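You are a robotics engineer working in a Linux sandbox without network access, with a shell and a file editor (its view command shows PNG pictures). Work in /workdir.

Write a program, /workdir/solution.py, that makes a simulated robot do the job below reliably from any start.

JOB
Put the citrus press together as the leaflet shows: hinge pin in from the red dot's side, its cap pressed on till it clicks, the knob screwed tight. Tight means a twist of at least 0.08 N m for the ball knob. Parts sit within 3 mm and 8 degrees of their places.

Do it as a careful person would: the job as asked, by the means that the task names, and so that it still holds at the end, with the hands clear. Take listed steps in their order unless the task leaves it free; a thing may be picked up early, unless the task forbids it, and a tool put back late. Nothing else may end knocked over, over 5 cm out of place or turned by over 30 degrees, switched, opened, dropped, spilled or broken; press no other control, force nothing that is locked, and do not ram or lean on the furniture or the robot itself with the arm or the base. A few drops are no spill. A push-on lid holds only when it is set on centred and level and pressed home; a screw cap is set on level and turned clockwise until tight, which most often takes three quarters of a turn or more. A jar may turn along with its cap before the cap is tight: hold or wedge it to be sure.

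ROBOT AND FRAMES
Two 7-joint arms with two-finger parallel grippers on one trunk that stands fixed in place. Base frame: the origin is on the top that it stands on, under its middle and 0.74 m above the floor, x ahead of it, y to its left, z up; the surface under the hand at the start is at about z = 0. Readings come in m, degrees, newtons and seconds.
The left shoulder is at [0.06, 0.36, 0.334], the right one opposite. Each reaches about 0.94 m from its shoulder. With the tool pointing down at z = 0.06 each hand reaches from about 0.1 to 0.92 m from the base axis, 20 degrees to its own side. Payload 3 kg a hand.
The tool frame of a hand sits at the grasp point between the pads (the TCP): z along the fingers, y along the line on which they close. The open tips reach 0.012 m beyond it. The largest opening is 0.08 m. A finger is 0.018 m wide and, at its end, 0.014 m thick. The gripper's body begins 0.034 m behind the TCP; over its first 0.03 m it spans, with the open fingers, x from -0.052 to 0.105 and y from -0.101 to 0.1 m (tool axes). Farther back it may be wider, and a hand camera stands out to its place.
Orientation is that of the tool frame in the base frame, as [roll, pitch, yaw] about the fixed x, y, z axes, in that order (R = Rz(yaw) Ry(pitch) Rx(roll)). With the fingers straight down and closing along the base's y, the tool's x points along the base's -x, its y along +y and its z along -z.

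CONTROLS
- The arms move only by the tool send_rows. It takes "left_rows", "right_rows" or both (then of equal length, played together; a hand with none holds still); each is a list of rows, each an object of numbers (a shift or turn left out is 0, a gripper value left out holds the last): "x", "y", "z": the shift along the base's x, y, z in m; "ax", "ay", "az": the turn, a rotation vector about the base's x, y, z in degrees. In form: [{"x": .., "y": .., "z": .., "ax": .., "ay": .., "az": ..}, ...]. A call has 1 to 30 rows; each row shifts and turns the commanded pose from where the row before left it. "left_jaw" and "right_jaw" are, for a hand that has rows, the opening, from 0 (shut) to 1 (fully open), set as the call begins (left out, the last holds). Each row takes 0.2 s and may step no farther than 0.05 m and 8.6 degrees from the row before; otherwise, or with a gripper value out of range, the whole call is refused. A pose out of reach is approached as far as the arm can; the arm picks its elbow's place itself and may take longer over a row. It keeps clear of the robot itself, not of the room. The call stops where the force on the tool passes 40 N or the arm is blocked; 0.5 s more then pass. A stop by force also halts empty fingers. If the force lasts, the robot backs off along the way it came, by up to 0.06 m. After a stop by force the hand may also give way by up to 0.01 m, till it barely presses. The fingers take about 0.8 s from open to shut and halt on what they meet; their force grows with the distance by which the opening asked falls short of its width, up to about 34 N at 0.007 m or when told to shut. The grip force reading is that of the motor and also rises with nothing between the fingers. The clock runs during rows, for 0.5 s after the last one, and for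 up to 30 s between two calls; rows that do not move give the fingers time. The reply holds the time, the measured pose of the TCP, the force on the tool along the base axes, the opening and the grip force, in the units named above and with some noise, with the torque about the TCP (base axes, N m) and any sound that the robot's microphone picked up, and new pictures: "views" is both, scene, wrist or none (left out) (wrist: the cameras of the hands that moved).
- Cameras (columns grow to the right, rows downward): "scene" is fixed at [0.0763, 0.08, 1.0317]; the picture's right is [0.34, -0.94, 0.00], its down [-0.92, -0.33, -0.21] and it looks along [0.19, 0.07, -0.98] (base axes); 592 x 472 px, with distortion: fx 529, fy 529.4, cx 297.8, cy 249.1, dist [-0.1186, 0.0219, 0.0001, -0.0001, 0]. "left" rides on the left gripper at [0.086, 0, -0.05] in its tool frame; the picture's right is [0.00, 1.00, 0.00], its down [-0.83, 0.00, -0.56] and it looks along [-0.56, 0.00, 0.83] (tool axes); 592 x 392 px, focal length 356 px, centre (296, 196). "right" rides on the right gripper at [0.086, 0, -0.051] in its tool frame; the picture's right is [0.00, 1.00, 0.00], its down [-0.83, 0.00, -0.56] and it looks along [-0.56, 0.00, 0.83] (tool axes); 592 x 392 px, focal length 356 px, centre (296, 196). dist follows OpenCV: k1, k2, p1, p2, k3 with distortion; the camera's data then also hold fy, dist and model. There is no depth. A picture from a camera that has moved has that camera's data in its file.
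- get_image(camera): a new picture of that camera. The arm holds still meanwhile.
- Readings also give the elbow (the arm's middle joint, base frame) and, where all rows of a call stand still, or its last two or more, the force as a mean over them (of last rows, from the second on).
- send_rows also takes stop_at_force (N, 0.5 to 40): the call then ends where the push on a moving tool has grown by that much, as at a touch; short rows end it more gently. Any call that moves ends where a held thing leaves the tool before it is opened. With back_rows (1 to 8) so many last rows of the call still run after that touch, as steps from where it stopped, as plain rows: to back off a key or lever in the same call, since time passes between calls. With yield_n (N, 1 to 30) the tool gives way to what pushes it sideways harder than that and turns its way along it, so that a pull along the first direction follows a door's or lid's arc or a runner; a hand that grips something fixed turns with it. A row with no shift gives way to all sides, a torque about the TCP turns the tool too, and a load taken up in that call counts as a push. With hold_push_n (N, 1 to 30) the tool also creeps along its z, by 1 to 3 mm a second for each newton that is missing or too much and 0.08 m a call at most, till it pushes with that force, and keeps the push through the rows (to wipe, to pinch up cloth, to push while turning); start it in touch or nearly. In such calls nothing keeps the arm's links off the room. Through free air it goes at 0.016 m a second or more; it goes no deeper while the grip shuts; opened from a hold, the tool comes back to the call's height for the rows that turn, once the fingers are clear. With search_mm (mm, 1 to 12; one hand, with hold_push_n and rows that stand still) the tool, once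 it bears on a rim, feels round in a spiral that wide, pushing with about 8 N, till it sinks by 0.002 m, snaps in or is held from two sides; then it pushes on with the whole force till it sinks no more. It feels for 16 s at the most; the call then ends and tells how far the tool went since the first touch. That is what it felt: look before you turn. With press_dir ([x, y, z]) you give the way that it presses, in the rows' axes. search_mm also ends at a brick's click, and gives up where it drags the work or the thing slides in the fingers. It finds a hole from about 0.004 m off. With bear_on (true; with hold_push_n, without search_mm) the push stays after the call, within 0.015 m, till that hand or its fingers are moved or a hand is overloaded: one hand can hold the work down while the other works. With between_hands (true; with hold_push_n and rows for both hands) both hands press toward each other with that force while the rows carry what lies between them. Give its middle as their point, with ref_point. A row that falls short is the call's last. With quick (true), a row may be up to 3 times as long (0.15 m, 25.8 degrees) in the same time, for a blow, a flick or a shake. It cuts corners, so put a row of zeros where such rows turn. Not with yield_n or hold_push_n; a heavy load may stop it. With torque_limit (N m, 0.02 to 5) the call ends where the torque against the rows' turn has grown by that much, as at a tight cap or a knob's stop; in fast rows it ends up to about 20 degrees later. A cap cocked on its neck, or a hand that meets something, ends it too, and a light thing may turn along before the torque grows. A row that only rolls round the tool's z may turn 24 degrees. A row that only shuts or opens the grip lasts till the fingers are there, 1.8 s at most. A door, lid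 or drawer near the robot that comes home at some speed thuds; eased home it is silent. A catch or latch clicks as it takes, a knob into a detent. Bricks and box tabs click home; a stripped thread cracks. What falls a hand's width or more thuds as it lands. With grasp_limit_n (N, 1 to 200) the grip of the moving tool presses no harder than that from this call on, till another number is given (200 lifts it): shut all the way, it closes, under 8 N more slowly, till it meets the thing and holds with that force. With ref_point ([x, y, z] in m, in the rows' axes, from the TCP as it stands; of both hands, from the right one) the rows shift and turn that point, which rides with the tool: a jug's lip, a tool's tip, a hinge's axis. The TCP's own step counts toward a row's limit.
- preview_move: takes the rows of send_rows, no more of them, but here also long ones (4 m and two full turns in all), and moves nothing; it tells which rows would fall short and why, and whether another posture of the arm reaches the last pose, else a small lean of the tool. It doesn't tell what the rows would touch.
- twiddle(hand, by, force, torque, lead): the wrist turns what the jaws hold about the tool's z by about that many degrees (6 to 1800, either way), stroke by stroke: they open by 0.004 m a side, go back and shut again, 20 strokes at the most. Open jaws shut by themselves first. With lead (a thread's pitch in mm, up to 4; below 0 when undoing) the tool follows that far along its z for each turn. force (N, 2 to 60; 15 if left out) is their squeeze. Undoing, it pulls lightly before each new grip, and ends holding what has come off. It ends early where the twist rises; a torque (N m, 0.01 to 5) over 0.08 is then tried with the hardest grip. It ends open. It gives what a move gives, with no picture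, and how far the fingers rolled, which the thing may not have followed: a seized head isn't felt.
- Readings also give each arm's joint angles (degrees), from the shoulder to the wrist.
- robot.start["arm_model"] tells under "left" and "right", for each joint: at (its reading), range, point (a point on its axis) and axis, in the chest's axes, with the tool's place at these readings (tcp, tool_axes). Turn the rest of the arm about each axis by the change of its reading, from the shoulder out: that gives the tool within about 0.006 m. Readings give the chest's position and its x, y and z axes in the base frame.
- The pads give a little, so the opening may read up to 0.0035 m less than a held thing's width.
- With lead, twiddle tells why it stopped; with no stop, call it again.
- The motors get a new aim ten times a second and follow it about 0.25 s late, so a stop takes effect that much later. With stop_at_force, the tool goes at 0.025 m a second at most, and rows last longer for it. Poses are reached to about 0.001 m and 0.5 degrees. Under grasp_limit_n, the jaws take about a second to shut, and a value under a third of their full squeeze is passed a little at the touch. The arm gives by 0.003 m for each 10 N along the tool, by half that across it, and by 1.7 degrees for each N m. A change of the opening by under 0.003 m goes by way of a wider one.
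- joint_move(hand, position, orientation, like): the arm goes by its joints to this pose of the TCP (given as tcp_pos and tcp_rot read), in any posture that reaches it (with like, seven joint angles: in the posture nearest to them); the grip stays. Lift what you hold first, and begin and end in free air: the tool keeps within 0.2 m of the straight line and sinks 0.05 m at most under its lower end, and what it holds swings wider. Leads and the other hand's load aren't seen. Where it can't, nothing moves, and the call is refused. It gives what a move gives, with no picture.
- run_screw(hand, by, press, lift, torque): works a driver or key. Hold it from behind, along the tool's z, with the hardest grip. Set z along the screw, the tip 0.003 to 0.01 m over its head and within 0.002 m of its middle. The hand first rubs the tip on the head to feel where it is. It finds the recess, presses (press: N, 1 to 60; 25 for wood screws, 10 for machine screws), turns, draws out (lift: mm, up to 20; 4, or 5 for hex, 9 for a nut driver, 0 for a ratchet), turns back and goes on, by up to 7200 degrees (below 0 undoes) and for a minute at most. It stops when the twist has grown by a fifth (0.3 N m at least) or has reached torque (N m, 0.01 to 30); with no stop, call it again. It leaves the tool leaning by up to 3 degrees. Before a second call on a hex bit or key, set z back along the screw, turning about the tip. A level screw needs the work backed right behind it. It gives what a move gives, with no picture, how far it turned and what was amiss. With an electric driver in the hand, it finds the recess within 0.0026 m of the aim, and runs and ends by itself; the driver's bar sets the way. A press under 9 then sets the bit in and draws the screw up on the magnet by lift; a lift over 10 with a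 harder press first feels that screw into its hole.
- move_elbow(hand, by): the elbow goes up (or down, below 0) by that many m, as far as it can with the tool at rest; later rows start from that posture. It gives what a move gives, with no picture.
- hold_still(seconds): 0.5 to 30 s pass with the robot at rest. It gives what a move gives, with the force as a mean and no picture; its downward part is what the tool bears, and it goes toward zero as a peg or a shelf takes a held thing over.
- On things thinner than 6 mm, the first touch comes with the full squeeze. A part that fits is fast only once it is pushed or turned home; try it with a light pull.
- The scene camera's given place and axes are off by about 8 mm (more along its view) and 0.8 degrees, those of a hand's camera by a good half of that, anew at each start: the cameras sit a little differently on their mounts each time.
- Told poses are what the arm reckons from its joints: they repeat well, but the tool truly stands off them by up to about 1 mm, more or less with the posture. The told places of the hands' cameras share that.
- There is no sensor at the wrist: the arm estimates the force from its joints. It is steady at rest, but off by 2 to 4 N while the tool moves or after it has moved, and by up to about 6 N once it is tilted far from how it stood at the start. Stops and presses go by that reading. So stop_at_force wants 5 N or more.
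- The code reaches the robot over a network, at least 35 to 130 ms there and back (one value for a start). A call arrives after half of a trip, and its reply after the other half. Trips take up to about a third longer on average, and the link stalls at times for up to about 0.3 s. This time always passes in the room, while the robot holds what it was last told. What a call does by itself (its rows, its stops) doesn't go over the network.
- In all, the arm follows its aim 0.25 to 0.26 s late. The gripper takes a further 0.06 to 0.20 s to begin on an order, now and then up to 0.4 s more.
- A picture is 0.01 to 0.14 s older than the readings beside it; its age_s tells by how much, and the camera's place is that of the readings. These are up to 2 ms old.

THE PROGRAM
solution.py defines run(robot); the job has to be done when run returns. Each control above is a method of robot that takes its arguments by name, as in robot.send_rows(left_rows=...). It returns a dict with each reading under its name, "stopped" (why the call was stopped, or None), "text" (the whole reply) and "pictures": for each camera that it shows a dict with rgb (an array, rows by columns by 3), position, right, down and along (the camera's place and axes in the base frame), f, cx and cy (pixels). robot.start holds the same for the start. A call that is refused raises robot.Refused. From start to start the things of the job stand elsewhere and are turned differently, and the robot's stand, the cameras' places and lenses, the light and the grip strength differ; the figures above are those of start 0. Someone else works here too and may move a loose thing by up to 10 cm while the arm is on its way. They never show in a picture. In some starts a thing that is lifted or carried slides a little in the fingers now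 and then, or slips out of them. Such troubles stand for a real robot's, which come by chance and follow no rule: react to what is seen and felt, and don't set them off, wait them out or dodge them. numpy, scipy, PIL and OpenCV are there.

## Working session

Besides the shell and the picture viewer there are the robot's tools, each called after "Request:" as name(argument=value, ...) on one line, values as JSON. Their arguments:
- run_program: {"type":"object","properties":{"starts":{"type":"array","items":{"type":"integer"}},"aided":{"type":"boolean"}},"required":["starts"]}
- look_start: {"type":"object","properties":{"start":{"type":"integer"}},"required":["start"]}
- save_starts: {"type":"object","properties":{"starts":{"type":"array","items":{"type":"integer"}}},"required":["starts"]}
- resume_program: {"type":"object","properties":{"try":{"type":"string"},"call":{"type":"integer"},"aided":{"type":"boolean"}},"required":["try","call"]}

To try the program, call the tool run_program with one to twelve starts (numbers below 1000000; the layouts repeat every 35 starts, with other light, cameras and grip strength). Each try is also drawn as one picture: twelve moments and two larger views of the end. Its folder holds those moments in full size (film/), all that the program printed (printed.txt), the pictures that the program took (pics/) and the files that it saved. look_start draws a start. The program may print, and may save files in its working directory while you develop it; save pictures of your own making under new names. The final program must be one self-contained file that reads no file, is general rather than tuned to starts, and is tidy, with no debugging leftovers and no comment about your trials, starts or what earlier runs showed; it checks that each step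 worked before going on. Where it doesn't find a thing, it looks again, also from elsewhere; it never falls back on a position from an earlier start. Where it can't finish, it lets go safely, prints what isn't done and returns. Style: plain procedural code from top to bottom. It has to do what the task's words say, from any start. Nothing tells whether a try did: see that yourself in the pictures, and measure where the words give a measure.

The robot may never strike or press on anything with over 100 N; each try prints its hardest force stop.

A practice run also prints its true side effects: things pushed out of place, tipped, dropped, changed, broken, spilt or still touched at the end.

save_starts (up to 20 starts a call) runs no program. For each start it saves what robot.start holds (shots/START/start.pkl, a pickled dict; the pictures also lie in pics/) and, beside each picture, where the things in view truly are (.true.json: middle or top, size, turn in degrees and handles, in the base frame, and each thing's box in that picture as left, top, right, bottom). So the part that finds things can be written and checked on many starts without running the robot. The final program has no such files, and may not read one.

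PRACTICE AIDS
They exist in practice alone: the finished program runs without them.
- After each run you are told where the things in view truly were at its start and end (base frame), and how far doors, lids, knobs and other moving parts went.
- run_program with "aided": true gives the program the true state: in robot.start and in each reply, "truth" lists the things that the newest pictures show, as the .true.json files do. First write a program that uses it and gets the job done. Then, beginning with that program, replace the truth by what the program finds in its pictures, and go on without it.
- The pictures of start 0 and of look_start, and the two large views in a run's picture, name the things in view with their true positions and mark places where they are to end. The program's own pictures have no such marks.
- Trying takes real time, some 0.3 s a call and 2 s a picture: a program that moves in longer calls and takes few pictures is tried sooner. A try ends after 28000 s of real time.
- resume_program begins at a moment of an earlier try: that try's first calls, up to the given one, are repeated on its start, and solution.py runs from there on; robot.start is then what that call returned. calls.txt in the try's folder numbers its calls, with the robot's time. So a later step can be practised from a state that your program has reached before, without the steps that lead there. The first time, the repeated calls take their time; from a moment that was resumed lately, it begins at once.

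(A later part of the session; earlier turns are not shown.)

```bash
cd /workdir/dev; cat src/d_plan.py
```

```text
# ---------------------------------------------------------------- room for the hand and the arm

def box(x0, x1, y0, y1, z0, z1):
    return (shift((x0 + x1) / 2, (y0 + y1) / 2, (z0 + z1) / 2),
            np.array([x1 - x0, y1 - y0, z1 - z0]) / 2, None)


def tube(x, y, inner, outer, z0, z1):
    return shift(x, y, (z0 + z1) / 2), np.array([outer, outer, (z1 - z0) / 2]), inner


def ball(middle, radius):
    return shift(*middle), np.full(3, radius), -1


def placed(T, solids):
    return [(T @ middle, half, inner) for middle, half, inner in solids]


LEAFLET_SLOPE, LEAFLET_LENGTH = 60, 305
HULL = {
    "stand": [box(-55, 55, -76, 76, 0, 11), box(-17, 17, 39, 64, 0, 160), tube(0, RING_Y, 32, 40, 91, 100),
              box(-11, 11, 22, 40, 88, 99)],
    "cup": [tube(0, 0, 0, 28, 0, 62)],
    "funnel": [tube(0, 0, 0, 38, 0, 32), box(36, 64, -7, 7, 22, 31)],
    "reamer": [tube(0, 0, 0, 35, 0, 3), tube(0, 0, 0, 20, 0, 24), tube(0, 0, 0, 12, 0, 36)],
    "lever": [box(-8, 8, -95, 95, 36, 50), tube(0, DOME_Y, 0, 28, 0, 30), tube(0, STUD_Y, 0, 3, 40, 62)],
    "pin": [box(-27, 15, -3, 3, -3, 3), box(15, 27, -8, 8, -8, 8)],
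    "cap": [box(-7, 7, -8, 8, -8, 8)],
    "knob": [tube(0, 0, 0, 14, 0, 30)],
    "rest": [box(-55, 55, -25, 25, 0, 7)],
}
TABLE = box(-400, 900, -1200, 1200, -400, 0)
WALL = box(215, 400, -1200, 1200, 0, 1200)
MAST = [tube(0, 0, 0, 52, 0, 120), box(-140, 74, -30, 30, 95, 150), box(-400, 22, -22, 22, 0, 1200)]
BODY = [box(-20, 20, -102, 102, -103, -34), box(-53, -20, -18, 18, -80, -39),
        *placed(shift(92, 0, -64) @ spin(y=-34), [box(-14, 14, -14, 14, -14, 14)]),
        *placed(shift(30, 0, -95) @ spin(y=-24), [box(0, 55, -4, 4, -4, 4)]),
        tube(0, 0, 0, 45, -165, -105), box(-8, 8, -104, 104, -126, -103),
        *[placed(spin(z=turn), [box(40, 88, -22, 22, -146, -108)])[0] for turn in (135, -135)]]
HAND = BODY + [box(-10, 10, -45, 45, -34, 12)]


def arm_foot(hand):
    y = 360 * SIDE[hand]
    return [tube(60, y, 0, 68, 0, 330), box(-100, 60, y - 98, y + 98, 0, 120), tube(60, y, 0, 98, 0, 25)]


def arm_hull(hand, joints):
    balls = [ball(middle, radius + 22) for middle, radius in zip(arm_balls(hand, joints)[0], BALL_RADII)]
    return arm_foot(hand) + balls + placed(tool_poses(hand, joints)[0], HAND)


def leaflet_hull(T):
    """A leaflet on its easel with the wall behind it. Its frame lies in the middle of its lower edge."""
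    board = placed(spin(y=-LEAFLET_SLOPE), [box(0, LEAFLET_LENGTH, -212, 212, -70, 2)])
    return placed(T, board + [box(100, 230, -212, 212, 0, 150)]) + placed(shift(T[0, 3]), [WALL])


def obstacles(without=()):
    solids = [TABLE] + MAST + job["boards"] + job["clutter"]
    for name, T in job["at"].items():
        if name not in without:
            solids += placed(T, HULL[name])
    return solids


def clearance(points, solids, enough=60):
    """Distance of each point from the nearest solid, as far as it is under `enough`."""
    flat_points = points.reshape(-1, 3)
    least = np.full(len(flat_points), float(enough))
    low, high = flat_points.min(0) - enough, flat_points.max(0) + enough
    for T, half, inner in solids:
        span = abs(T[:3, :3]) @ half
        if (T[:3, 3] + span < low).any() or (T[:3, 3] - span > high).any():
            continue
        x, y, z = abs((flat_points - T[:3, 3]) @ T[:3, :3]).T
        if inner == -1:
            least = np.minimum(least, np.maximum(np.sqrt(x * x + y * y + z * z) - half[0], -1))
            continue
        if inner is None:
            a, b = x - half[0], y - half[1]
        else:
            r = np.hypot(x, y)
            a, b = r - half[0], inner - r if inner else -1 - r
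        c = z - half[2]
        outside = np.sqrt(np.maximum(a, 0) ** 2 + np.maximum(b, 0) ** 2 + np.maximum(c, 0) ** 2)
        least = np.minimum(least, np.where(outside > 0, outside, -1))
    return least.reshape(points.shape[:-1])


def cloud(solids, spacing=9):
    """Points on the outside of solids."""
    points = []
    for T, half, inner in solids:
        grid = np.stack(np.meshgrid(*[np.linspace(-1, 1, int(2 * h / spacing) + 2) for h in half]), -1).reshape(-1, 3)
        grid = grid[abs(grid).max(1) == 1]
        if inner is not None:
            grid[:, :2] *= (abs(grid[:, :2]).max(1) / (np.hypot(grid[:, 0], grid[:, 1]) + 1e-9))[:, None]
        points.append(apply(T, grid * half))
    return np.vstack(points)


FINGER = cloud([box(-9, 9, 0, 14, -6, 12), box(-9, 9, 6, 17, -13, -6), box(-9, 9, 9, 21, -21, -13),
                box(-10, 10, 11, 26, -34, -23)], 7)
GRIPPER = np.vstack([cloud(BODY[:4], 11), cloud(BODY[4:], 20)])
# The robot lets no row take the gripper's housing into the zones round the arms' feet.
HOUSING = cloud(BODY[:1], 25)
KEEP_OFF = [tube(60, 360 * side, 0, 104, 0, 330) for side in SIDE.values()]


def finger_points(gap):
    finger = FINGER + [0, gap / 2, 0]
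    return np.vstack([finger, finger * [1, -1, 1]])


def hand_points(gap):
    return np.vstack([finger_points(gap), GRIPPER])


def room_along(path, points, solids, enough=30):
    poses = path[:1]
    for A, B in zip(path, path[1:]):
        n = int(max(apart(A, B)[0] / 20, apart(A, B)[1] / 8)) + 1
        poses += [between(A, B, (i + 1) / n) for i in range(n)]
    return clearance(np.stack([apply(T, points) for T in poses]), solids, enough).min()


def arm_room(hand, joints, solids):
    """How far each posture keeps the arm from the solids, from itself and from the postures that have failed."""
    balls, (origin, axes) = arm_balls(hand, joints), joint_frames(hand, joints)[-1]
    folded = np.linalg.norm(balls[:, LOWER, None] - balls[:, None, UPPER], axis=3) - BALL_RADII[LOWER, None]
    rooms = [clearance(balls[:, 4:], solids, 130) - BALL_RADII[4:],
             clearance(balls[:, LOWER], arm_foot(hand), 130) - BALL_RADII[LOWER] - 10,
             clearance((balls[:, UPPER] - origin[:, None]) @ axes, HAND, 150) - BALL_RADII[UPPER] - 17,
             folded.min(1) - BALL_RADII[UPPER] - 10]
    rooms += [abs(joints - failed).max(1, keepdims=True) - 6 for failed in job["shunned"][hand]]
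    return np.hstack(rooms).min(1)


def squeeze_cost(room, least, ample):
    """Nothing for ample room, more and more toward the least room that will do, endless under it."""
    return np.where(room < least, np.inf, np.maximum((ample - room) / (ample - least), 0) ** 2)


def posture_cost(hand, joints, solids):
    elbow_height = joint_frames(hand, joints)[3][0][:, 2]
    return (4 * squeeze_cost(joint_margin(joints), 4, 20) + 3 * squeeze_cost(arm_room(hand, joints, solids), 8, 50)
            + (660 - elbow_height) / 250 + (joints[:, 2] / 130) ** 2 + (joints[:, 4] / 150) ** 2)


def follow(hand, path, solids, bound=np.inf):
    """Cost of the arm's best way along tool poses, and its postures at the first and the last of them."""
    first = joints = postures(hand, path[0])[::2]
    cost = posture_cost(hand, joints, solids) if len(joints) else np.zeros(0)
    for T in path[1:]:
        options, good = postures(hand, T), cost < bound
        if not len(options) or not good.any():
            return np.inf, None, None
        first, joints, cost = first[good], joints[good], cost[good]
        nearest = options[((joints[:, None] - options) ** 2).sum(2).argmin(1)]
        jump, joints = abs(nearest - joints).max(1), nearest
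        cost = np.maximum(cost, posture_cost(hand, joints, solids) + 3 * squeeze_cost(60 - jump, 15, 35))
    return (cost.min(), first[cost.argmin()], joints[cost.argmin()]) if len(first) else (np.inf, None, None)


def hand_cost(option, gap, without):
    path, fingers = option["path"], finger_points(gap)
    if min(apply(T, fingers)[:, 2].min() for T in path) < -1.5:
        return np.inf
    cost = 2 * squeeze_cost(room_along(path, HOUSING, KEEP_OFF), 5, 20)
    if cost < np.inf:
        cost += 4 * squeeze_cost(room_along(path, GRIPPER, obstacles(without)), 2, 16)
    if cost < np.inf:
        cost += 2 * squeeze_cost(room_along(path, fingers, obstacles(without)[1:]), 2, 12)
    if cost < np.inf and "load" in option:
        cost += 2 * squeeze_cost(room_along(path, option["load"], obstacles(without + job["mounted"])[1:]), 3, 16)
    return cost


def choose(hand, options, gap, without, bound=np.inf, other_posture=None):
    """The cheapest option. Each has a `path` of tool poses and a `cost`, and may name a `load` of points."""
    idle = arm_hull(OTHER[hand], PARK[OTHER[hand]] if other_posture is None else other_posture)
    solids, points, best = obstacles(without) + idle, hand_points(gap), None
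    for option in options:
        if "hand_cost" not in option and option["cost"] < bound:
            option["hand_cost"] = hand_cost(option, gap, without)
    for option in sorted(options, key=lambda o: o["cost"] + o.get("hand_cost", np.inf)):
        cost = option["cost"] + option.get("hand_cost", np.inf)
        if cost + 0.5 >= bound:
            break
        cost += 3 * squeeze_cost(room_along(option["path"], points, idle + arm_foot(hand), 50), 8, 45)
        if cost < bound:
            arm_cost, first, last = follow(hand, option["path"], solids, bound - cost)
            if cost + arm_cost < bound:
                bound = cost + arm_cost
                best = dict(option, cost=bound, joints=first, last_joints=last, hand=hand)
    return best


def route(hand, start, goal, points, solids):
    """Postures that lead from one to another with the arm, and the points that ride on the tool, in free air."""
    def room(joints):
        origin, axes = joint_frames(hand, joints)[-1]
        riding = origin[:, None] + points @ axes.transpose(0, 2, 1)
        own = np.linalg.norm(riding[:, ::3, None] - arm_balls(hand, joints)[:, None, UPPER], axis=3) - BALL_RADII[UPPER]
        return np.min([clearance(riding, solids + arm_foot(hand), 40).min(1), own.min((1, 2)),
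                       arm_room(hand, joints, solids) + 22], 0)

    def free(a, b):
        steps = np.linspace(a, b, int(abs((b - a) * SWEEP).max() / 2.5) + 2)
        need = np.minimum(ample, (room_at_ends - 4 + 0.4 * abs((steps[:, None] - ends) * SWEEP).max(2)).min(1))
        return all((room(steps[i::4]) >= need[i::4]).all() for i in (2, 0, 1, 3) if len(steps) > i)

    def stray(joints, spread):
        """A posture near by: with the tool a little higher up, or with the joints turned at random."""
        T = shift(*chance.normal((0, 0, 3 * spread), 2 * spread)) @ tool_poses(hand, joints)[0]
        options = postures(hand, T @ spin(*chance.normal(0, spread / 2, 3)))
        if len(options) and chance.random() < 0.6:
            return options[abs(options - joints).sum(1).argmin()]
        return joints + chance.normal(0, spread, 7) - [0, spread, 0, 0, 0, 0, 0]

    ends, ample = np.array([start, goal]), 35
    room_at_ends, ways = room(ends), ([[start]], [[goal]])
    if free(start, goal):
        return [start, goal]
    chance = job["chance"]
    for attempt in range(700):
        side, ample = attempt % 2, 35 - attempt / 60
        way = ways[side][chance.integers(len(ways[side])) if attempt > 30 else 0]
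        via = stray(way[-1], chance.uniform(8, 40))
        via += max(chance.uniform(-0.3, 0.4), 0) * (ends[1 - side] - via)
        if joint_margin(via) < 6 or not free(way[-1], via):
            continue
        ways[side].append(way + [via])
        for other in sorted(ways[1 - side], key=lambda w: abs((w[-1] - via) * SWEEP).sum())[:3]:
            if free(via, other[-1]):
                whole = way + [via] + other[::-1]
                return whole[::-1] if side else whole
    raise Trouble("no free way for the %s arm" % hand)
```

```bash
cd /workdir/dev; cat src/e_grasps.py src/f_move.py
```

```text
# ---------------------------------------------------------------- how each part is taken and put

CAMERA = pose((86, 0, -50.3), np.column_stack([(0, 1, 0), (-0.827, 0, -0.562), (-0.562, 0, 0.827)]))
CAMERA[:3, :3] = Rotation.from_matrix(CAMERA[:3, :3]).as_matrix()
ROUND = ("cup", "reamer", "knob")
MIDDLE = {"stand": (0, 0, 70), "cup": (0, 0, 35), "funnel": (10, 0, 22), "reamer": (0, 0, 10), "lever": (0, 0, 45),
          "pin": (0, 0, 0), "cap": (0, 0, 0), "knob": (0, 0, 15)}
# The width that the fingers take hold of, and their opening before and after.
WIDTH = {"cup": 55, "funnel": 14, "reamer": 39, "lever": 15.6, "pin": 16, "cap": 15.6, "knob": 27}
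OPENING = {"cup": 74, "funnel": 34, "reamer": 58, "lever": 36, "pin": 30, "cap": 30, "knob": 46}
# The way by which a part leaves its place, in the stand's frame, and how far it goes till it is free.
WAY_OUT = {"cup": (0, 0, 6), "funnel": (0, 0, 19), "reamer": (0, 0, 13), "lever": (0, 0, 17.5),
           "pin": (42, 0, 0), "cap": (-9, 0, 0), "knob": (0, 0, 13)}
# How each part can lie on the table; it is set down in the first of these poses.
LYING = {"stand": [shift()], "cup": [shift()], "funnel": [shift()], "reamer": [shift()],
         "lever": [shift()], "knob": [shift()], "pin": [shift(z=6) @ spin(y=-6.9)], "cap": [shift(z=7.9)]}
# The cost under which a way is as good as any.
EASY = 6


def on_rest(name):
    return name in ("pin", "cap") and name not in job["mounted"] and job["at"][name][2, 3] > 15


def sag(tilt):
    """How much deeper the round corner of a tilted finger reaches than the tip of an upright one."""
    return 8.5 * np.cos(np.radians(tilt)) + 5.5 * np.sin(np.radians(abs(tilt))) - 8.5


def grasps(name, to_mount=True):
    """Tool poses in the part's frame, with what each is worth less than the best."""
    if name == "cup" and to_mount:
        return [(tool((-9, 0, 34), 0, 60), 0), (tool((-8, 0, 36), 0, 66), 0.3)]
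    if name == "knob" and to_mount:
        return [(tool((0, 0, 18)), 0)]
    if name == "cap" and not to_mount and on_rest(name):
        return [(spin(x=roll) @ tool((0, 0, 8.3 + sag(tilt) + 0.16 * abs(roll)), heading, tilt), abs(roll) / 6 + tilt / 25)
                for roll in (0, -7, 7, -14, 14) for tilt in (0, 25) for heading in (0, 180)]
    found = []
    for tilt in (0, 15, 30, 45) if name in ROUND else (0, 15, 30, 45, -15, -30):
        reach = 9 + 0.115 * abs(tilt)
        where = {"cup": (0, 0, 52), "funnel": (42 + reach, 0, 29), "reamer": (0, 0, 24), "lever": (0, 14, 50),
                 "pin": (16 + reach, 0, 5.2), "cap": (5 - reach, 0, 5.2), "knob": (0, 0, 18)}[name]
        heading = {"funnel": 180, "lever": 90, "pin": 180}.get(name, 0)
        cost = abs(tilt - 15 * (name in ("lever", "pin"))) / (15 if name == "cap" else 40)
        found.append((raised(tool(where, heading, tilt), sag(tilt)), cost))
        if name not in ROUND and not to_mount:
            found.append((raised(tool(where, heading + 180, -tilt), sag(tilt)), cost + 0.5))
    if name == "cup":
        found += grasps(name)
    if name == "lever" and not to_mount:
        found += [(shift(y=along) @ G, cost + 3) for G, cost in found for along in (-45, 45)]
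    return [(G, cost) for G, cost in found if clearance((G @ CAMERA)[None, :3, 3], HULL[name])[0] > 37]


def raised(T, by):
    return shift(z=by) @ T


def looking_at(T, point, distance, lowest):
    """A tool pose turned like T whose camera has the point in the middle, with the whole hand above `lowest`."""
    T, camera = pose(axes=T[:3, :3]), pose(axes=T[:3, :3]) @ CAMERA
    T[:3, 3] = point - camera[:3, 3] - distance * camera[:3, 2]
    return raised(T, max(0, lowest - apply(T, hand_points(0))[:, 2].min()))


def ways_to_take(name, T, grasp):
    """Paths to a part that stands on the table: a look, a pose over it and the grasp."""
    turns, options = [(np.eye(4), 0)], []
    if name in ROUND:
        turns = [(spin(z=turn), 0) for turn in range(0, 360, 15)]
    elif name == "pin" and on_rest(name):
        turns += [(spin(x=roll), 0.5) for roll in (-14, 14)]
    for turn, cost in turns:
        G = T @ turn @ grasp
        look = looking_at(G, apply(T, MIDDLE[name]), 210 if name == "lever" else 160, 80)
        options.append(dict(cost=cost, turn=turn, path=[look, raised(G, 55), G]))
    return options


def ways_to_set_down(name, spots, grasp):
    options = []
    for spot in spots:
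        for goal in [spot @ spin(z=turn) for turn in (range(0, 360, 15) if name in ROUND else [0])]:
            G = goal @ grasp
            options.append(dict(cost=0, goal=goal, path=[raised(G, 110), raised(G, 55), G],
                                load=apply(inv(grasp), cloud(HULL[name]))))
    return options


def ways_to_mount(name, grasp):
    """Paths that bring a held part to its place. `way` and `goal` are the part's poses in the stand's frame."""
    S, options = job["at"]["stand"], []
    out = np.array(WAY_OUT[name], float)
    if name == "cup":
        turns = [(spin(z=90 + side), entry) for side in range(-90, 91, 10) for entry in (-20, 0, 20)
                 if abs(side + entry) <= 90]
    elif name in ROUND:
        turns = [(spin(z=turn), 0) for turn in range(0, 360, 15)]
    elif name in ("pin", "cap"):
        turns = [(spin(x=roll), roll / 2) for roll in range(-90, 91, 15)]
    else:
        turns = [(np.eye(4), 0)]
    for turn, slant in turns:
        goal = PLACE[name] @ turn
        if name == "cup":
            back = (goal @ spin(z=slant))[:3, 0]
            lean = goal @ shift(-26.5) @ spin(y=-6) @ shift(26.5) @ inv(goal)
            way = [shift(*-70 * back + (0, 0, 75)) @ lean, shift(*-70 * back + out) @ lean, shift(*out) @ lean,
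                   shift(z=1)]
        elif name in ("pin", "cap"):
            outside = out + np.sign(out) * 12
            way = [shift(*outside + 55 * turn[:3, 2]), shift(*outside), shift(*np.sign(out) * 3)]
        else:
            way = [shift(z=max(55, 185 - goal[2, 3])), shift(*out), shift(z=7 if name == "knob" else 0.7)]
        way = [step @ goal for step in way]
        path = [S @ step @ grasp for step in way]
        if name in ("pin", "cap", "knob"):
            path.insert(0, looking_at(path[-1], apply(S @ goal, (0, 0, -15)), 190, 100))
        else:
            path.insert(0, S @ shift(0, -75 * (name == "funnel"), 100 if name == "cup" else 20) @ way[0] @ grasp)
        if name == "knob":
            path += [path[-1] @ spin(z=-angle) for angle in (30, 60, 90)]
        options.append(dict(cost=abs(slant) / 50, goal=goal, way=way, path=path,
                            load=apply(inv(grasp), cloud(HULL[name]))))
    return options


def ways_to_push():
    """Paths by which shut fingers come to push on the head of the pin."""
    head, options = job["at"]["stand"] @ PLACE["pin"] @ shift(27), []
    for roll in range(-90, 91, 30):
        for heading, tilt in [(0, -20), (0, -45), (0, -70), (0, -87), (180, 45), (180, 70), (180, 87)]:
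            G = head @ spin(x=roll) @ tool((0, 0, 0), heading, tilt)
            push = -head[:3, 0] @ G[:3, :3]
            G = G @ shift(*-4.3 * push - (4.4 * np.sign(round(push[0], 3)), 0, 7.9))
            path = [shift(*30 * head[:3, 0]) @ G @ shift(z=-55), shift(*14 * head[:3, 0]) @ G, G]
            options.append(dict(cost=abs(roll) / 200, path=path))
    return options


def choose_pair(hand, puts, bound):
    """The cheapest way to put the cap on while the other hand pushes on the pin."""
    pushes, best = ways_to_push(), None
    puts = filter(None, [choose(hand, [put], WIDTH["cap"], ["cap"], bound) for put in puts])
    for put in sorted(puts, key=lambda put: put["cost"]):
        push = choose(OTHER[hand], pushes, 0, ["cap", "pin"], bound - put["cost"], put["last_joints"])
        if push:
            bound = put["cost"] + push["cost"]
            best = dict(put, cost=bound)
    return best


def choose_put(hand, name, puts, mounts, bound=np.inf):
    if name == "cap" and mounts:
        return choose_pair(hand, puts, bound)
    return choose(hand, puts, WIDTH[name] + 8, [name] + ["funnel"] * (name == "reamer" and mounts), bound)


def plan_transfer(name, sources, spots=None):
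    """The best hand and grasp to take a part at one of the sources and to mount it, or to set it on a spot."""
    best, bound = None, np.inf
    for grasp, cost in grasps(name, not spots):
        takes = [dict(way, source=T) for T in sources for way in ways_to_take(name, T, grasp)]
        puts = ways_to_set_down(name, spots, grasp) if spots else ways_to_mount(name, grasp)
        for hand in SIDE:
            take = choose(hand, takes, OPENING[name], [name], bound - cost)
            if not take:
                continue
            put = choose_put(hand, name, puts, not spots, bound - cost - take["cost"])
            if put:
                bound = cost + take["cost"] + put["cost"]
                best = dict(name=name, hand=hand, grasp=grasp, take=take, put=put, cost=bound, mounts=not spots)
    return best


def free_spots(name):
    """Lists of poses in which a part could be set down on bare table, the best places first."""
    grid = np.stack(np.meshgrid(np.arange(75, 500, 15), np.arange(-360, 740, 15), [10]), -1).reshape(-1, 3)
    inside = np.minimum(grid[:, 1] - job["table"][0], job["table"][1] - grid[:, 1])
    solids = obstacles([name])[1:] + arm_foot("left") + arm_foot("right")
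    room = np.minimum(clearance(grid, solids, 130), inside - 20) - abs(cloud(HULL[name])[:, :2]).max()
    worth = np.where(room > 12, room - 0.15 * np.linalg.norm(grid - job["at"][name][:3, 3], axis=1), -999)
    while worth.max() > -999:
        spot = grid[worth.argmax()]
        worth[np.linalg.norm(grid - spot, axis=1) < 75] = -999
        yield [flat(*spot[:2], yaw) @ LYING[name][0] for yaw in range(0, 1 if name in ROUND else 360, 30)]


def plan_detour(name):
    """A way to set a part down elsewhere, so that it can be mounted from there. The cost is that of the mounting."""
    best = None
    for tries, poses in enumerate(free_spots(name)):
        if tries > (2 if best else 9):
            break
        for _ in range(3):
            second = plan_transfer(name, poses)
            if not second or best and second["cost"] > best["cost"] - 0.5:
                break
            first = plan_transfer(name, [job["at"][name]], [second["take"]["source"]])
            if first:
                best = dict(first, cost=second["cost"])
                break
            poses = [T for T in poses if T is not second["take"]["source"]]
    return best


def least_cost(name, mounts, bound):
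    """What it costs to take a part up or to mount it with any hand and grasp, as far as that lies under the bound."""
    for grasp, cost in grasps(name, mounts):
        ways = ways_to_mount(name, grasp) if mounts else ways_to_take(name, job["at"][name], grasp)
        for hand in SIDE:
            if mounts:
                way = choose_put(hand, name, ways, True, bound - cost)
            else:
                way = choose(hand, ways, OPENING[name], [name], bound - cost)
            bound = cost + way["cost"] if way else bound
            if bound < EASY:
                return bound
    return bound


def difficulty(names, bound):
    worst = 0
    for name in names:
        for mounts in (False, True):
            worst = max(worst, least_cost(name, mounts, bound)) if worst < bound else bound
    return worst


def move_stand(T):
    """What is mounted goes along with the stand."""
    step = upright(T) @ inv(upright(job["at"]["stand"]))
    job["at"].update({name: step @ job["at"][name] for name in job["mounted"]})


def stand_places():
    """Poses to which the stand has a free way over the table: roomy ones before both arms first."""
    S = job["at"]["stand"]
    body = np.vstack([apply(inv(S) @ job["at"][name], cloud(HULL[name], 18)) for name in job["mounted"]])
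    solids = obstacles(job["mounted"])[1:] + arm_foot("left") + arm_foot("right")
    steps = np.array([(x, y, turn) for x in range(-150, 151, 30) for y in range(-210, 211, 30)
                      for turn in range(-90, 91, 30) if job["table"][0] + 110 < S[1, 3] + y < job["table"][1] - 110])
    goals = [shift(x, y) @ S @ spin(z=turn) for x, y, turn in steps]
    room = clearance(np.stack([apply(T, body) for T in goals]), solids, 50).min(1)
    off_middle = np.linalg.norm(S[:2, 3] + steps[:, :2] - (340, 90), axis=1)
    worth = np.where(room > 14, room - 0.2 * off_middle - 0.08 * np.linalg.norm(steps, axis=1), -999)
    least = min(14, room_along([S], body, solids) - 2)
    while worth.max() > -999:
        i = worth.argmax()
        worth[i] = -999
        if room_along([between(S, goals[i], share / 8) for share in range(9)], body, solids) > least:
            worth[np.linalg.norm((steps - steps[i]) * (1, 1, 1.7), axis=1) < 65] = -999
            yield goals[i]


def way_to_slide(goal):
    """The best hand and grasp to take the stand by its column and to slide it to a pose."""
    S, options = job["at"]["stand"], []
    for height, heading, tilt, cost in [(137, 90, 0, 0), (137, 270, 0, 0), (134, 0, 0, 1), (134, 180, 0, 1),
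                                        (110, 270, 60, 2)]:
        grasp = tool((0, HINGE_Y, height), heading, tilt)
        G = S @ grasp
        approach = [looking_at(G, apply(S, MIDDLE["stand"]), 230, 200), G @ shift(z=-55), G]
        slide = [between(S, goal, share / 4) @ grasp for share in range(1, 5)] + [goal @ grasp @ shift(z=-55)]
        squeeze = hand_cost(dict(path=approach), 60, []) + hand_cost(dict(path=slide), 60, job["mounted"])
        options.append(dict(cost=cost, hand_cost=squeeze, path=approach + slide, grasp=grasp, goal=goal))
    ways = filter(None, [choose(hand, options, 60, job["mounted"], 14) for hand in SIDE])
    return min(ways, key=lambda way: way["cost"], default=None)


def plan_slide(names):
    """A way to slide the stand to where the named parts are easier to mount, if it is hard where it stands."""
    S, best, bound = job["at"]["stand"], None, difficulty(names, 20) - 2.5
    ways = filter(None, map(way_to_slide, stand_places()))
    for _ in range(16):
        way = next(ways, None) if bound > EASY else None
        if not way:
            break
        move_stand(way["goal"])
        cost = difficulty(names, bound)
        move_stand(S)
        if cost < bound:
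            best, bound = way, cost - 1
    return best


def plan_next(name):
    """The next transfer on the way to mounting a part."""
    direct = None if name == "cap" and on_rest(name) else plan_transfer(name, [job["at"][name]])
    if direct and (direct["cost"] < 9 or name in job["set down"]):
        return direct
    detour = plan_detour(name)
    if direct and (not detour or detour["cost"] > direct["cost"] - 3):
        return direct
    if not detour:
        raise Trouble("the hands find no room to mount the %s" % name)
    return detour


def plan_put(name, mounts):
    """A new way for a part that is in the fingers already: to its place if it can, or else to a free spot."""
    hand, grasp = job["holder"], inv(job["in_hand"])
    put = choose_put(hand, name, ways_to_mount(name, grasp), True) if mounts else None
    if put:
        return dict(name=name, hand=hand, put=put, mounts=True)
    for spots in free_spots(name):
        put = choose_put(hand, name, ways_to_set_down(name, spots, grasp), False)
        if put:
            return dict(name=name, hand=hand, put=put, mounts=False)
    raise Trouble("there is no place to put the %s" % name)

# ---------------------------------------------------------------- moving

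STILL = np.zeros((1, 6))


def call(control, **arguments):
    try:
        job["read"] = getattr(job["robot"], control)(**arguments)
    except job["robot"].Refused as refusal:
        raise Trouble("%s was refused: %s" % (control, refusal))
    job["heard"] += str(job["read"].get("heard") or "")
    return job["read"]


def reading(hand, name):
    return np.array(job["read"][hand + "_" + name], float)


def tcp(hand):
    axes = Rotation.from_euler("xyz", reading(hand, "tcp_rot"), degrees=True).as_matrix()
    return pose(1000 * reading(hand, "tcp_pos"), axes)


def gap(hand):
    return 1000 * reading(hand, "finger_gap")


def rows_along(poses, step=25):
    """Rows through the poses, rounded so that the rounding does not add up."""
    marks = [np.zeros(6)]
    for A, B in zip(poses, poses[1:]):
        leg, (length, angle) = np.concatenate(difference(A, B)), apart(A, B)
        count = int(max(length / step, angle / 7)) + 1
        marks += [marks[-1] + leg * (i + 1) / count for i in range(count)]
    return np.diff(np.round(marks, 1), axis=0)


def expect(hand, T):
    """Notes where the hand was sent. The arm scatters round its aim, so a reading corrects that only in part."""
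    length, angle = apart(T, tcp(hand))
    job["sent"][hand] = between(T, tcp(hand), 0.3) if length < 1.6 and angle < 1 else tcp(hand)


def named(rows):
    return [dict(zip(("x", "y", "z", "ax", "ay", "az"), row.tolist())) for row in rows / [1e3, 1e3, 1e3, 1, 1, 1]]


def send(hand, rows, **options):
    """Plays rows and tells whether they ran to their end."""
    for first in range(0, len(rows), 30):
        part, T = rows[first:first + 30], job["sent"][hand]
        call("send_rows", **{hand + "_rows": named(part)}, **options)
        for row in part:
            T = pose(T[:3, 3] + row[:3], spin(*row[3:])[:3, :3] @ T[:3, :3])
        if job["read"]["stopped"]:
            job["sent"] = {each: tcp(each) for each in SIDE}
            return False
        if part.any():
            expect(hand, T)
    return True


def shift_both(steps):
    """Shifts the aims of both hands at once. Under load the hands fall short of them."""
    call("send_rows", **{hand + "_rows": named(np.tile([*step / 2, 0, 0, 0], (2, 1))) for hand, step in steps.items()})
    for hand, step in steps.items():
        job["sent"][hand] = tcp(hand) if job["read"]["stopped"] else shift(*step) @ job["sent"][hand]


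def leave_trail(hand, poses):
    """Keeps the way by which a hand came out of free air, less any loops."""
    trail = job["trail"][hand]
    for T in poses:
        again = [i for i, old in enumerate(trail) if max(apart(old, T)) < 3]
        trail[again[0] if again else len(trail):] = [T]


def move(hand, *poses, step=25):
    if not send(hand, rows_along([job["sent"][hand], *poses], step)):
        raise Trouble("the %s hand was stopped: %s" % (hand, job["read"]["stopped"]))
    if "short by" in job["read"]["text"] and apart(tcp(hand), poses[-1])[0] > 3 or apart(tcp(hand), poses[-1])[0] > 9:
        job["shunned"][hand].append(reading(hand, "joint angles"))
        raise Trouble("the %s hand fell short" % hand)
    leave_trail(hand, poses)


def feel(hand, T, force=10, step=4):
    """Moves slowly till something pushes back, and tells whether it got there."""
    arrived = send(hand, rows_along([job["sent"][hand], T], step), stop_at_force=force)
    if arrived:
        leave_trail(hand, [T])
    return arrived


def hop(hand, T, joints):
    orientation = Rotation.from_matrix(T[:3, :3]).as_euler("xyz", degrees=True)
    call("joint_move", hand=hand, position=(T[:3, 3] / 1000).tolist(), orientation=orientation.tolist(),
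         like=joints.tolist())
    expect(hand, T)
    if job["read"]["stopped"]:
        raise Trouble("the %s arm was stopped: %s" % (hand, job["read"]["stopped"]))


def back_out(hand):
    """Takes the hand back the way it came: by rows, or else by the joints."""
    trail = job["trail"][hand]
    if trail and max(apart(trail[0], tcp(hand))) > 3:
        try:
            move(hand, *trail[::-1], step=15)
        except Trouble:
            if job["read"]["stopped"]:
                raise
            del trail[int(np.argmin([apart(T, tcp(hand))[0] for T in trail])) + 1:]
            while trail:
                hop(hand, trail.pop(), reading(hand, "joint angles"))


def jaws(hand, opening, force=200):
    send(hand, np.repeat(STILL, 2, 0), grasp_limit_n=force, **{hand + "_jaw": float(np.clip(opening / 80, 0, 1))})


def in_hops(way):
    """Cuts a way into hops so short that the arm does not look for a way of its own."""
    for a, b in zip(way, way[1:]):
        yield from np.linspace(a, b, int(abs((b - a) / [50, 35, 50, 40, 70, 60, 150]).max()) + 2)[1:]


def swing(hand, T, posture):
    """Takes the arm by its joints to a tool pose in a given posture. A posture that fails is shunned from then on."""
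    points = hand_points(gap(hand))[::2]
    if job["holder"] == hand:
        points = np.vstack([points, apply(job["in_hand"], cloud(HULL[job["held"]], 12))])
    solids = obstacles([job["held"]]) + arm_hull(OTHER[hand], reading(OTHER[hand], "joint angles"))
    joints, job["trail"][hand] = posture, []
    try:
        for joints in in_hops(route(hand, reading(hand, "joint angles"), posture, points, solids)):
            hop(hand, T if np.allclose(joints, posture) else tool_poses(hand, joints)[0], joints)
    except Trouble:
        job["shunned"][hand].append(joints)
        raise
    job["trail"][hand] = [T]


def parked(hand):
    return abs(reading(hand, "joint angles") - PARK[hand]).max() < 7


def park(hand):
    if not parked(hand):
        back_out(hand)
        swing(hand, tool_poses(hand, PARK[hand])[0], PARK[hand])


def set_out(hand, way):
    park(OTHER[hand])
    swing(hand, way["path"][0], way["joints"])


def visit(hand, poses):
    """Takes the hand to whichever of the poses suits the arm best, and tells whether there was one."""
    way = choose(hand, [dict(cost=cost, path=[T]) for T, cost in poses], 80, [job["held"]])
    if way:
        set_out(hand, way)
    return way is not None
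```

```bash
cd /workdir/dev; cat src/j_steps.py src/z_run.py
```

```text
# ---------------------------------------------------------------- taking and putting

def holds(hand, name):
    return abs(gap(hand) + 1 - WIDTH[name]) < 4


def fetch(plan):
    name, hand, take = plan["name"], plan["hand"], plan["take"]
    set_out(hand, take)
    jaws(hand, OPENING[name])
    for _ in range(4):
        if locate(look(hand), name) < 0.35:
            raise Trouble("the %s is not where it was" % name)
        G = job["at"][name] @ take["turn"] @ plan["grasp"]
        if apart(tcp(hand), raised(G, 55))[0] < 3:
            break
        move(hand, raised(G, 55))
    move(hand, raised(G, 25))
    if not feel(hand, G):
        raise Trouble("the fingers met something over the %s" % name)
    job["in_hand"] = inv(tcp(hand)) @ job["at"][name] @ take["turn"]
    job["in_hand"][1, 3] = 0
    jaws(hand, 0)
    if not holds(hand, name):
        jaws(hand, OPENING[name])
        raise Trouble("the fingers missed the %s" % name)
    job.update(held=name, holder=hand)
    move(hand, raised(G, 10), step=5)
    move(hand, raised(G, 55))
    job["trail"][hand] = []
    look_at_load(hand)


def look_at_load(hand):
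    view = look(hand)
    if not holds(hand, job["held"]) or check_grip(view) < 0.25:
        raise Trouble("the %s does not sit in the fingers as it should" % job["held"])
    return view


def let_go(hand, T):
    """Opens the fingers with the part at a pose."""
    name = job["held"]
    jaws(hand, WIDTH[name] + 12)
    job["at"][name] = T
    job.update(held=None, holder=None)


def set_down(hand, put):
    name = job["held"]
    look_at_load(hand)
    G = put["goal"] @ inv(job["in_hand"])
    move(hand, raised(G, 55), raised(G, 20))
    move(hand, G, step=4)
    let_go(hand, put["goal"])
    job["set down"].append(name)


def slide_stand(way):
    hand, grasp = way["hand"], way["grasp"]
    set_out(hand, way)
    jaws(hand, 60)
    if check_stand(look(hand))["stand"] < 0.35:
        raise Trouble("the stand is not where it was")
    S = job["at"]["stand"]
    move(hand, S @ grasp @ shift(z=-55), S @ grasp @ shift(z=-38))
    if not feel(hand, S @ grasp):
        raise Trouble("the fingers met something over the column")
    try:
        jaws(hand, 0)
        for share in (0.25, 0.5, 0.75, 1):
            if gap(hand) < 20:
                raise Trouble("the fingers lost the column")
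            move(hand, between(S, way["goal"], share) @ grasp, step=8)
    finally:
        jaws(hand, 60)
        move_stand(tcp(hand) @ inv(grasp))
        job["trail"][hand] = [tcp(hand) @ shift(z=-55)]


def aim(step):
    """The tool pose that brings the held part to a pose in the stand's frame."""
    return job["at"]["stand"] @ step @ inv(job["in_hand"])


def sight(hand, near=True):
    if check_stand(look_at_load(hand), near)["stand"] < 0.35 and not near:
        raise Trouble("the stand is not where it was")


def require_room(steps):
    """The way was planned for a stand and a grip that may have shifted since."""
    name = job["held"]
    solids = obstacles([name] + ["funnel"] * (name == "reamer") + ["pin"] * (name == "cap"))
    if room_along([aim(step) for step in steps], hand_points(WIDTH[name]), solids) <= 0:
        raise Trouble("the hand has no room to mount the %s" % name)


def require_at(goal, within):
    name = job["held"]
    length = apart(tcp(job["holder"]), aim(goal))[0]
    if length > within:
        raise Trouble("the %s stopped %.0f mm from its place" % (name, length))


def slide_in_cup(hand, way, goal):
    move(hand, aim(way[1]))
    sight(hand)
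    require_room(way[1:])
    feel(hand, aim(way[2]))
    require_at(way[2], 4)
    sight(hand)
    move(hand, aim(way[3]), step=2)
    require_at(goal, 3)


def lower_in(hand, way, goal):
    move(hand, aim(way[1]))
    for _ in range(3):
        sight(hand)
        if apart(tcp(hand), aim(way[1]))[0] < 1.2:
            break
        move(hand, aim(way[1]), step=2)
    require_room(way[1:])
    feel(hand, aim(way[2]), step=3)
    require_at(way[2], 3.3)


def push_pin_in(hand, way, goal):
    move(hand, aim(shift(50) @ goal))
    sight(hand)
    move(hand, aim(shift(45) @ goal), step=2)
    sight(hand)
    require_room(way[1:])
    start = job["at"]["stand"]
    for out in (43, 37, 30, 20, 8, 0.5):
        move(hand, aim(shift(out) @ goal), step=2)
        check_stand(look(hand), True)
        if (inv(start) @ job["at"]["stand"])[0, 3] < -2.5:
            raise Trouble("the pin pushes the stand along")
    require_at(goal, 3)


def press_together(hand, seat, touch):
    """One hand keeps the cap at the cheek while the other pushes the pin into it. Tells whether the pin went in."""
    other, axis, went_in = OTHER[hand], job["at"]["stand"][:3, 0], False
    at_rest = reading(hand, "ft_force")
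    for _ in range(20):
        short, out = (seat - tcp(hand))[:3, 3] @ axis, (tcp(other) - touch)[:3, 3] @ axis
        load = (at_rest - reading(hand, "ft_force")) @ axis
        went_in |= out < 4.5 and load < 8
        if "snap" in job["heard"] or out < 2 and load > 14 or load > 22 or job["read"]["stopped"]:
            break
        shift_both({hand: axis * np.clip(short + (0.6 if out < 1.5 else -0.4), -1, 1.3),
                    other: -axis * np.clip(out + 0.6, 0.3, 1.2)})
    shift_both({each: (tcp(each) - job["sent"][each])[:3, 3] @ axis * axis for each in SIDE})
    return went_in or "snap" in job["heard"]


def press_cap_on(hand, way, goal):
    other = OTHER[hand]
    move(hand, aim(shift(-16) @ goal))
    sight(hand)
    require_room(way[1:])
    push = choose(other, ways_to_push(), 0, ["cap", "pin"], np.inf, reading(hand, "joint angles"))
    if not push:
        raise Trouble("the %s hand cannot get at the pin" % other)
    jaws(other, 0)
    swing(other, push["path"][0], push["joints"])
    move(other, push["path"][1])
    planned = job["at"]["stand"]
    move(hand, aim(shift(-12) @ goal), step=2)
    sight(hand)
    move(hand, aim(shift(-1) @ goal), step=2)
    touch = job["at"]["stand"] @ inv(planned) @ push["path"][2]
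    move(other, shift(*8 * planned[:3, 0]) @ touch, step=3)
    job["heard"] = ""
    went_in = press_together(hand, aim(goal), touch)
    back_out(other)
    if not went_in:
        raise Trouble("the pin did not go into the cap")


def squeeze_cap_home():
    """Shuts the fingers over the pin's head and the cap, which is home once the two span no more than they should."""
    middle = shift(-1.3, HINGE_Y, HINGE_Z + 3)
    options = []
    for heading, tilt in [(heading, tilt) for heading in (90, 270) for tilt in range(-30, 46, 15)]:
        G = job["at"]["stand"] @ middle @ tool((0, 0, 0), heading, tilt)
        options.append(dict(cost=abs(tilt) / 40, path=[looking_at(G, G[:3, 3], 150, 180), raised(G, 45), G]))
    ways = list(filter(None, [choose(hand, options, 76, []) for hand in SIDE]))
    if not ways:
        raise Trouble("no hand has room to squeeze the cap")
    way = min(ways, key=lambda way: way["cost"] + 2 * parked(way["hand"]))
    hand, grip = way["hand"], inv(job["at"]["stand"]) @ way["path"][2]
    set_out(hand, way)
    jaws(hand, 76)
    if check_stand(look(hand))["stand"] < 0.35:
        raise Trouble("the stand is not where it was")
    move(hand, raised(job["at"]["stand"] @ grip, 45), raised(job["at"]["stand"] @ grip, 20))
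    feel(hand, job["at"]["stand"] @ grip)
    jaws(hand, 0)
    call("hold_still", seconds=1)
    span = gap(hand)
    jaws(hand, 76)
    back_out(hand)
    return 57 < span < 60


def screw_knob(hand):
    """Turns the knob on its stud till the twist has risen to twice what counts as tight."""
    for _ in range(4):
        call("twiddle", hand=hand, by=1080, force=15, torque=0.16, lead=1.0)
        job["sent"][hand] = tcp(hand)
        if "torque" in str(job["read"]["stopped"]):
            break
    tight = "torque" in str(job["read"]["stopped"])
    job["trail"][hand] = [raised(tcp(hand), 55)]
    return tight


def shows_in_place(hand, name):
    """Looks from where the hand is, then from other sides, till the part shows where it belongs."""
    for side in (None, 180, 90, 270, 0):
        for view in [look(hand)] if side is None else look_at_stand(hand, side):
            if check_stand(view)[name] > 0.4:
                step, turn = difference(PLACE[name], inv(job["at"]["stand"]) @ job["at"][name])
                if np.linalg.norm(step) < 3 and np.linalg.norm(turn) < 6:
                    return True
    return False


def mount(hand, put):
    name, way, goal = job["held"], put["way"], put["goal"]
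    sight(hand, near=False)
    require_room(way)
    move(hand, aim(way[0]))
    sight(hand, near=name in ("pin", "cap"))
    {"cup": slide_in_cup, "pin": push_pin_in, "cap": press_cap_on}.get(name, lower_in)(hand, way, goal)
    let_go(hand, job["at"]["stand"] @ PLACE[name])
    job["mounted"].append(name)
    if name == "knob" and not screw_knob(hand):
        job["undone"].append("tightening the knob")
    back_out(hand)
    if name == "cap":
        job["at"]["pin"] = job["at"]["stand"] @ PLACE["pin"]
        job["latched"] = "snap" in job["heard"] and "pop" not in job["heard"]
    if not shows_in_place(hand, name):
        job["mounted"].remove(name)
        raise Trouble("the %s did not stay in its place" % name)

# ---------------------------------------------------------------- the job

def regain_free_air():
    """Takes the hands back the way they came, and notes if the held part has fallen."""
    name, hand = job["held"], job["holder"]
    if name and not holds(hand, name):
        job["fallen"] = {name: tcp(hand)[:2, 3]}
        job.update(held=None, holder=None)
        del job["at"][name]
        jaws(hand, OPENING[name])
    for hand in sorted(SIDE, key=lambda hand: hand == job["holder"]):
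        back_out(hand)


def advance(name):
    """Makes one transfer toward mounting a part, and tells whether it is mounted."""
    if name not in job["mounted"]:
        if job["held"]:
            job["setbacks"] += 1
            plan = plan_put(job["held"], job["mounts"] and job["setbacks"] < 2)
        else:
            survey([thing for thing in COLOUR if thing not in job["mounted"][1:]])
            job["rounds"][name] += 1
            slide = job["rounds"][name] <= 4 and plan_slide([name] + ["cap", "knob"] * (name == "pin"))
            if slide:
                return slide_stand(slide)
            plan = plan_next(name)
            job.update(mounts=plan["mounts"], setbacks=0)
            fetch(plan)
        set_out(plan["hand"], plan["put"])
        (mount if plan["mounts"] else set_down)(plan["hand"], plan["put"])
    if name == "cap" and name in job["mounted"] and not job["latched"]:
        return squeeze_cap_home()
    return name in job["mounted"]


def persist(step, *arguments):
    """Repeats a step till it tells that it is done."""
    patience = 24
    while patience > 0:
        try:
            regain_free_air()
            if step(*arguments):
                return
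            patience -= 1
        except Trouble as trouble:
            print("Trying again, since %s." % trouble)
            patience -= 2
    raise Trouble("a step failed too often")


def withdraw():
    if job["held"]:
        plan = plan_put(job["held"], False)
        set_out(plan["hand"], plan["put"])
        set_down(plan["hand"], plan["put"])
        return False
    for hand in SIDE:
        park(hand)
    return True


def run(robot):
    job.clear()
    job.update({"set down": []}, robot=robot, read=robot.start, heard="", at={}, boards=[], clutter=[], held=None,
               holder=None, mounted=["stand"], undone=[], eye={hand: inv(CAMERA) for hand in SIDE})
    job["sent"] = {hand: tcp(hand) for hand in SIDE}
    job["rounds"], job["chance"] = dict.fromkeys(PLACE, 0), np.random.default_rng(0)
    job["shunned"] = {hand: [] for hand in SIDE}
    job["trail"] = {hand: [raised(tcp(hand), max(0, 360 - tcp(hand)[2, 3]))] for hand in SIDE}
    for steps in ([(explore,)] + [(advance, name) for name in PLACE], [(withdraw,)]):
        try:
            for step in steps:
                persist(*step)
        except Trouble as trouble:
            print("Giving up, since %s." % trouble)
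    undone = ["mounting the " + name for name in PLACE if name not in job["mounted"]] + job["undone"]
    print("Not done: %s." % ", ".join(undone) if undone else "The citrus press is put together.")
```

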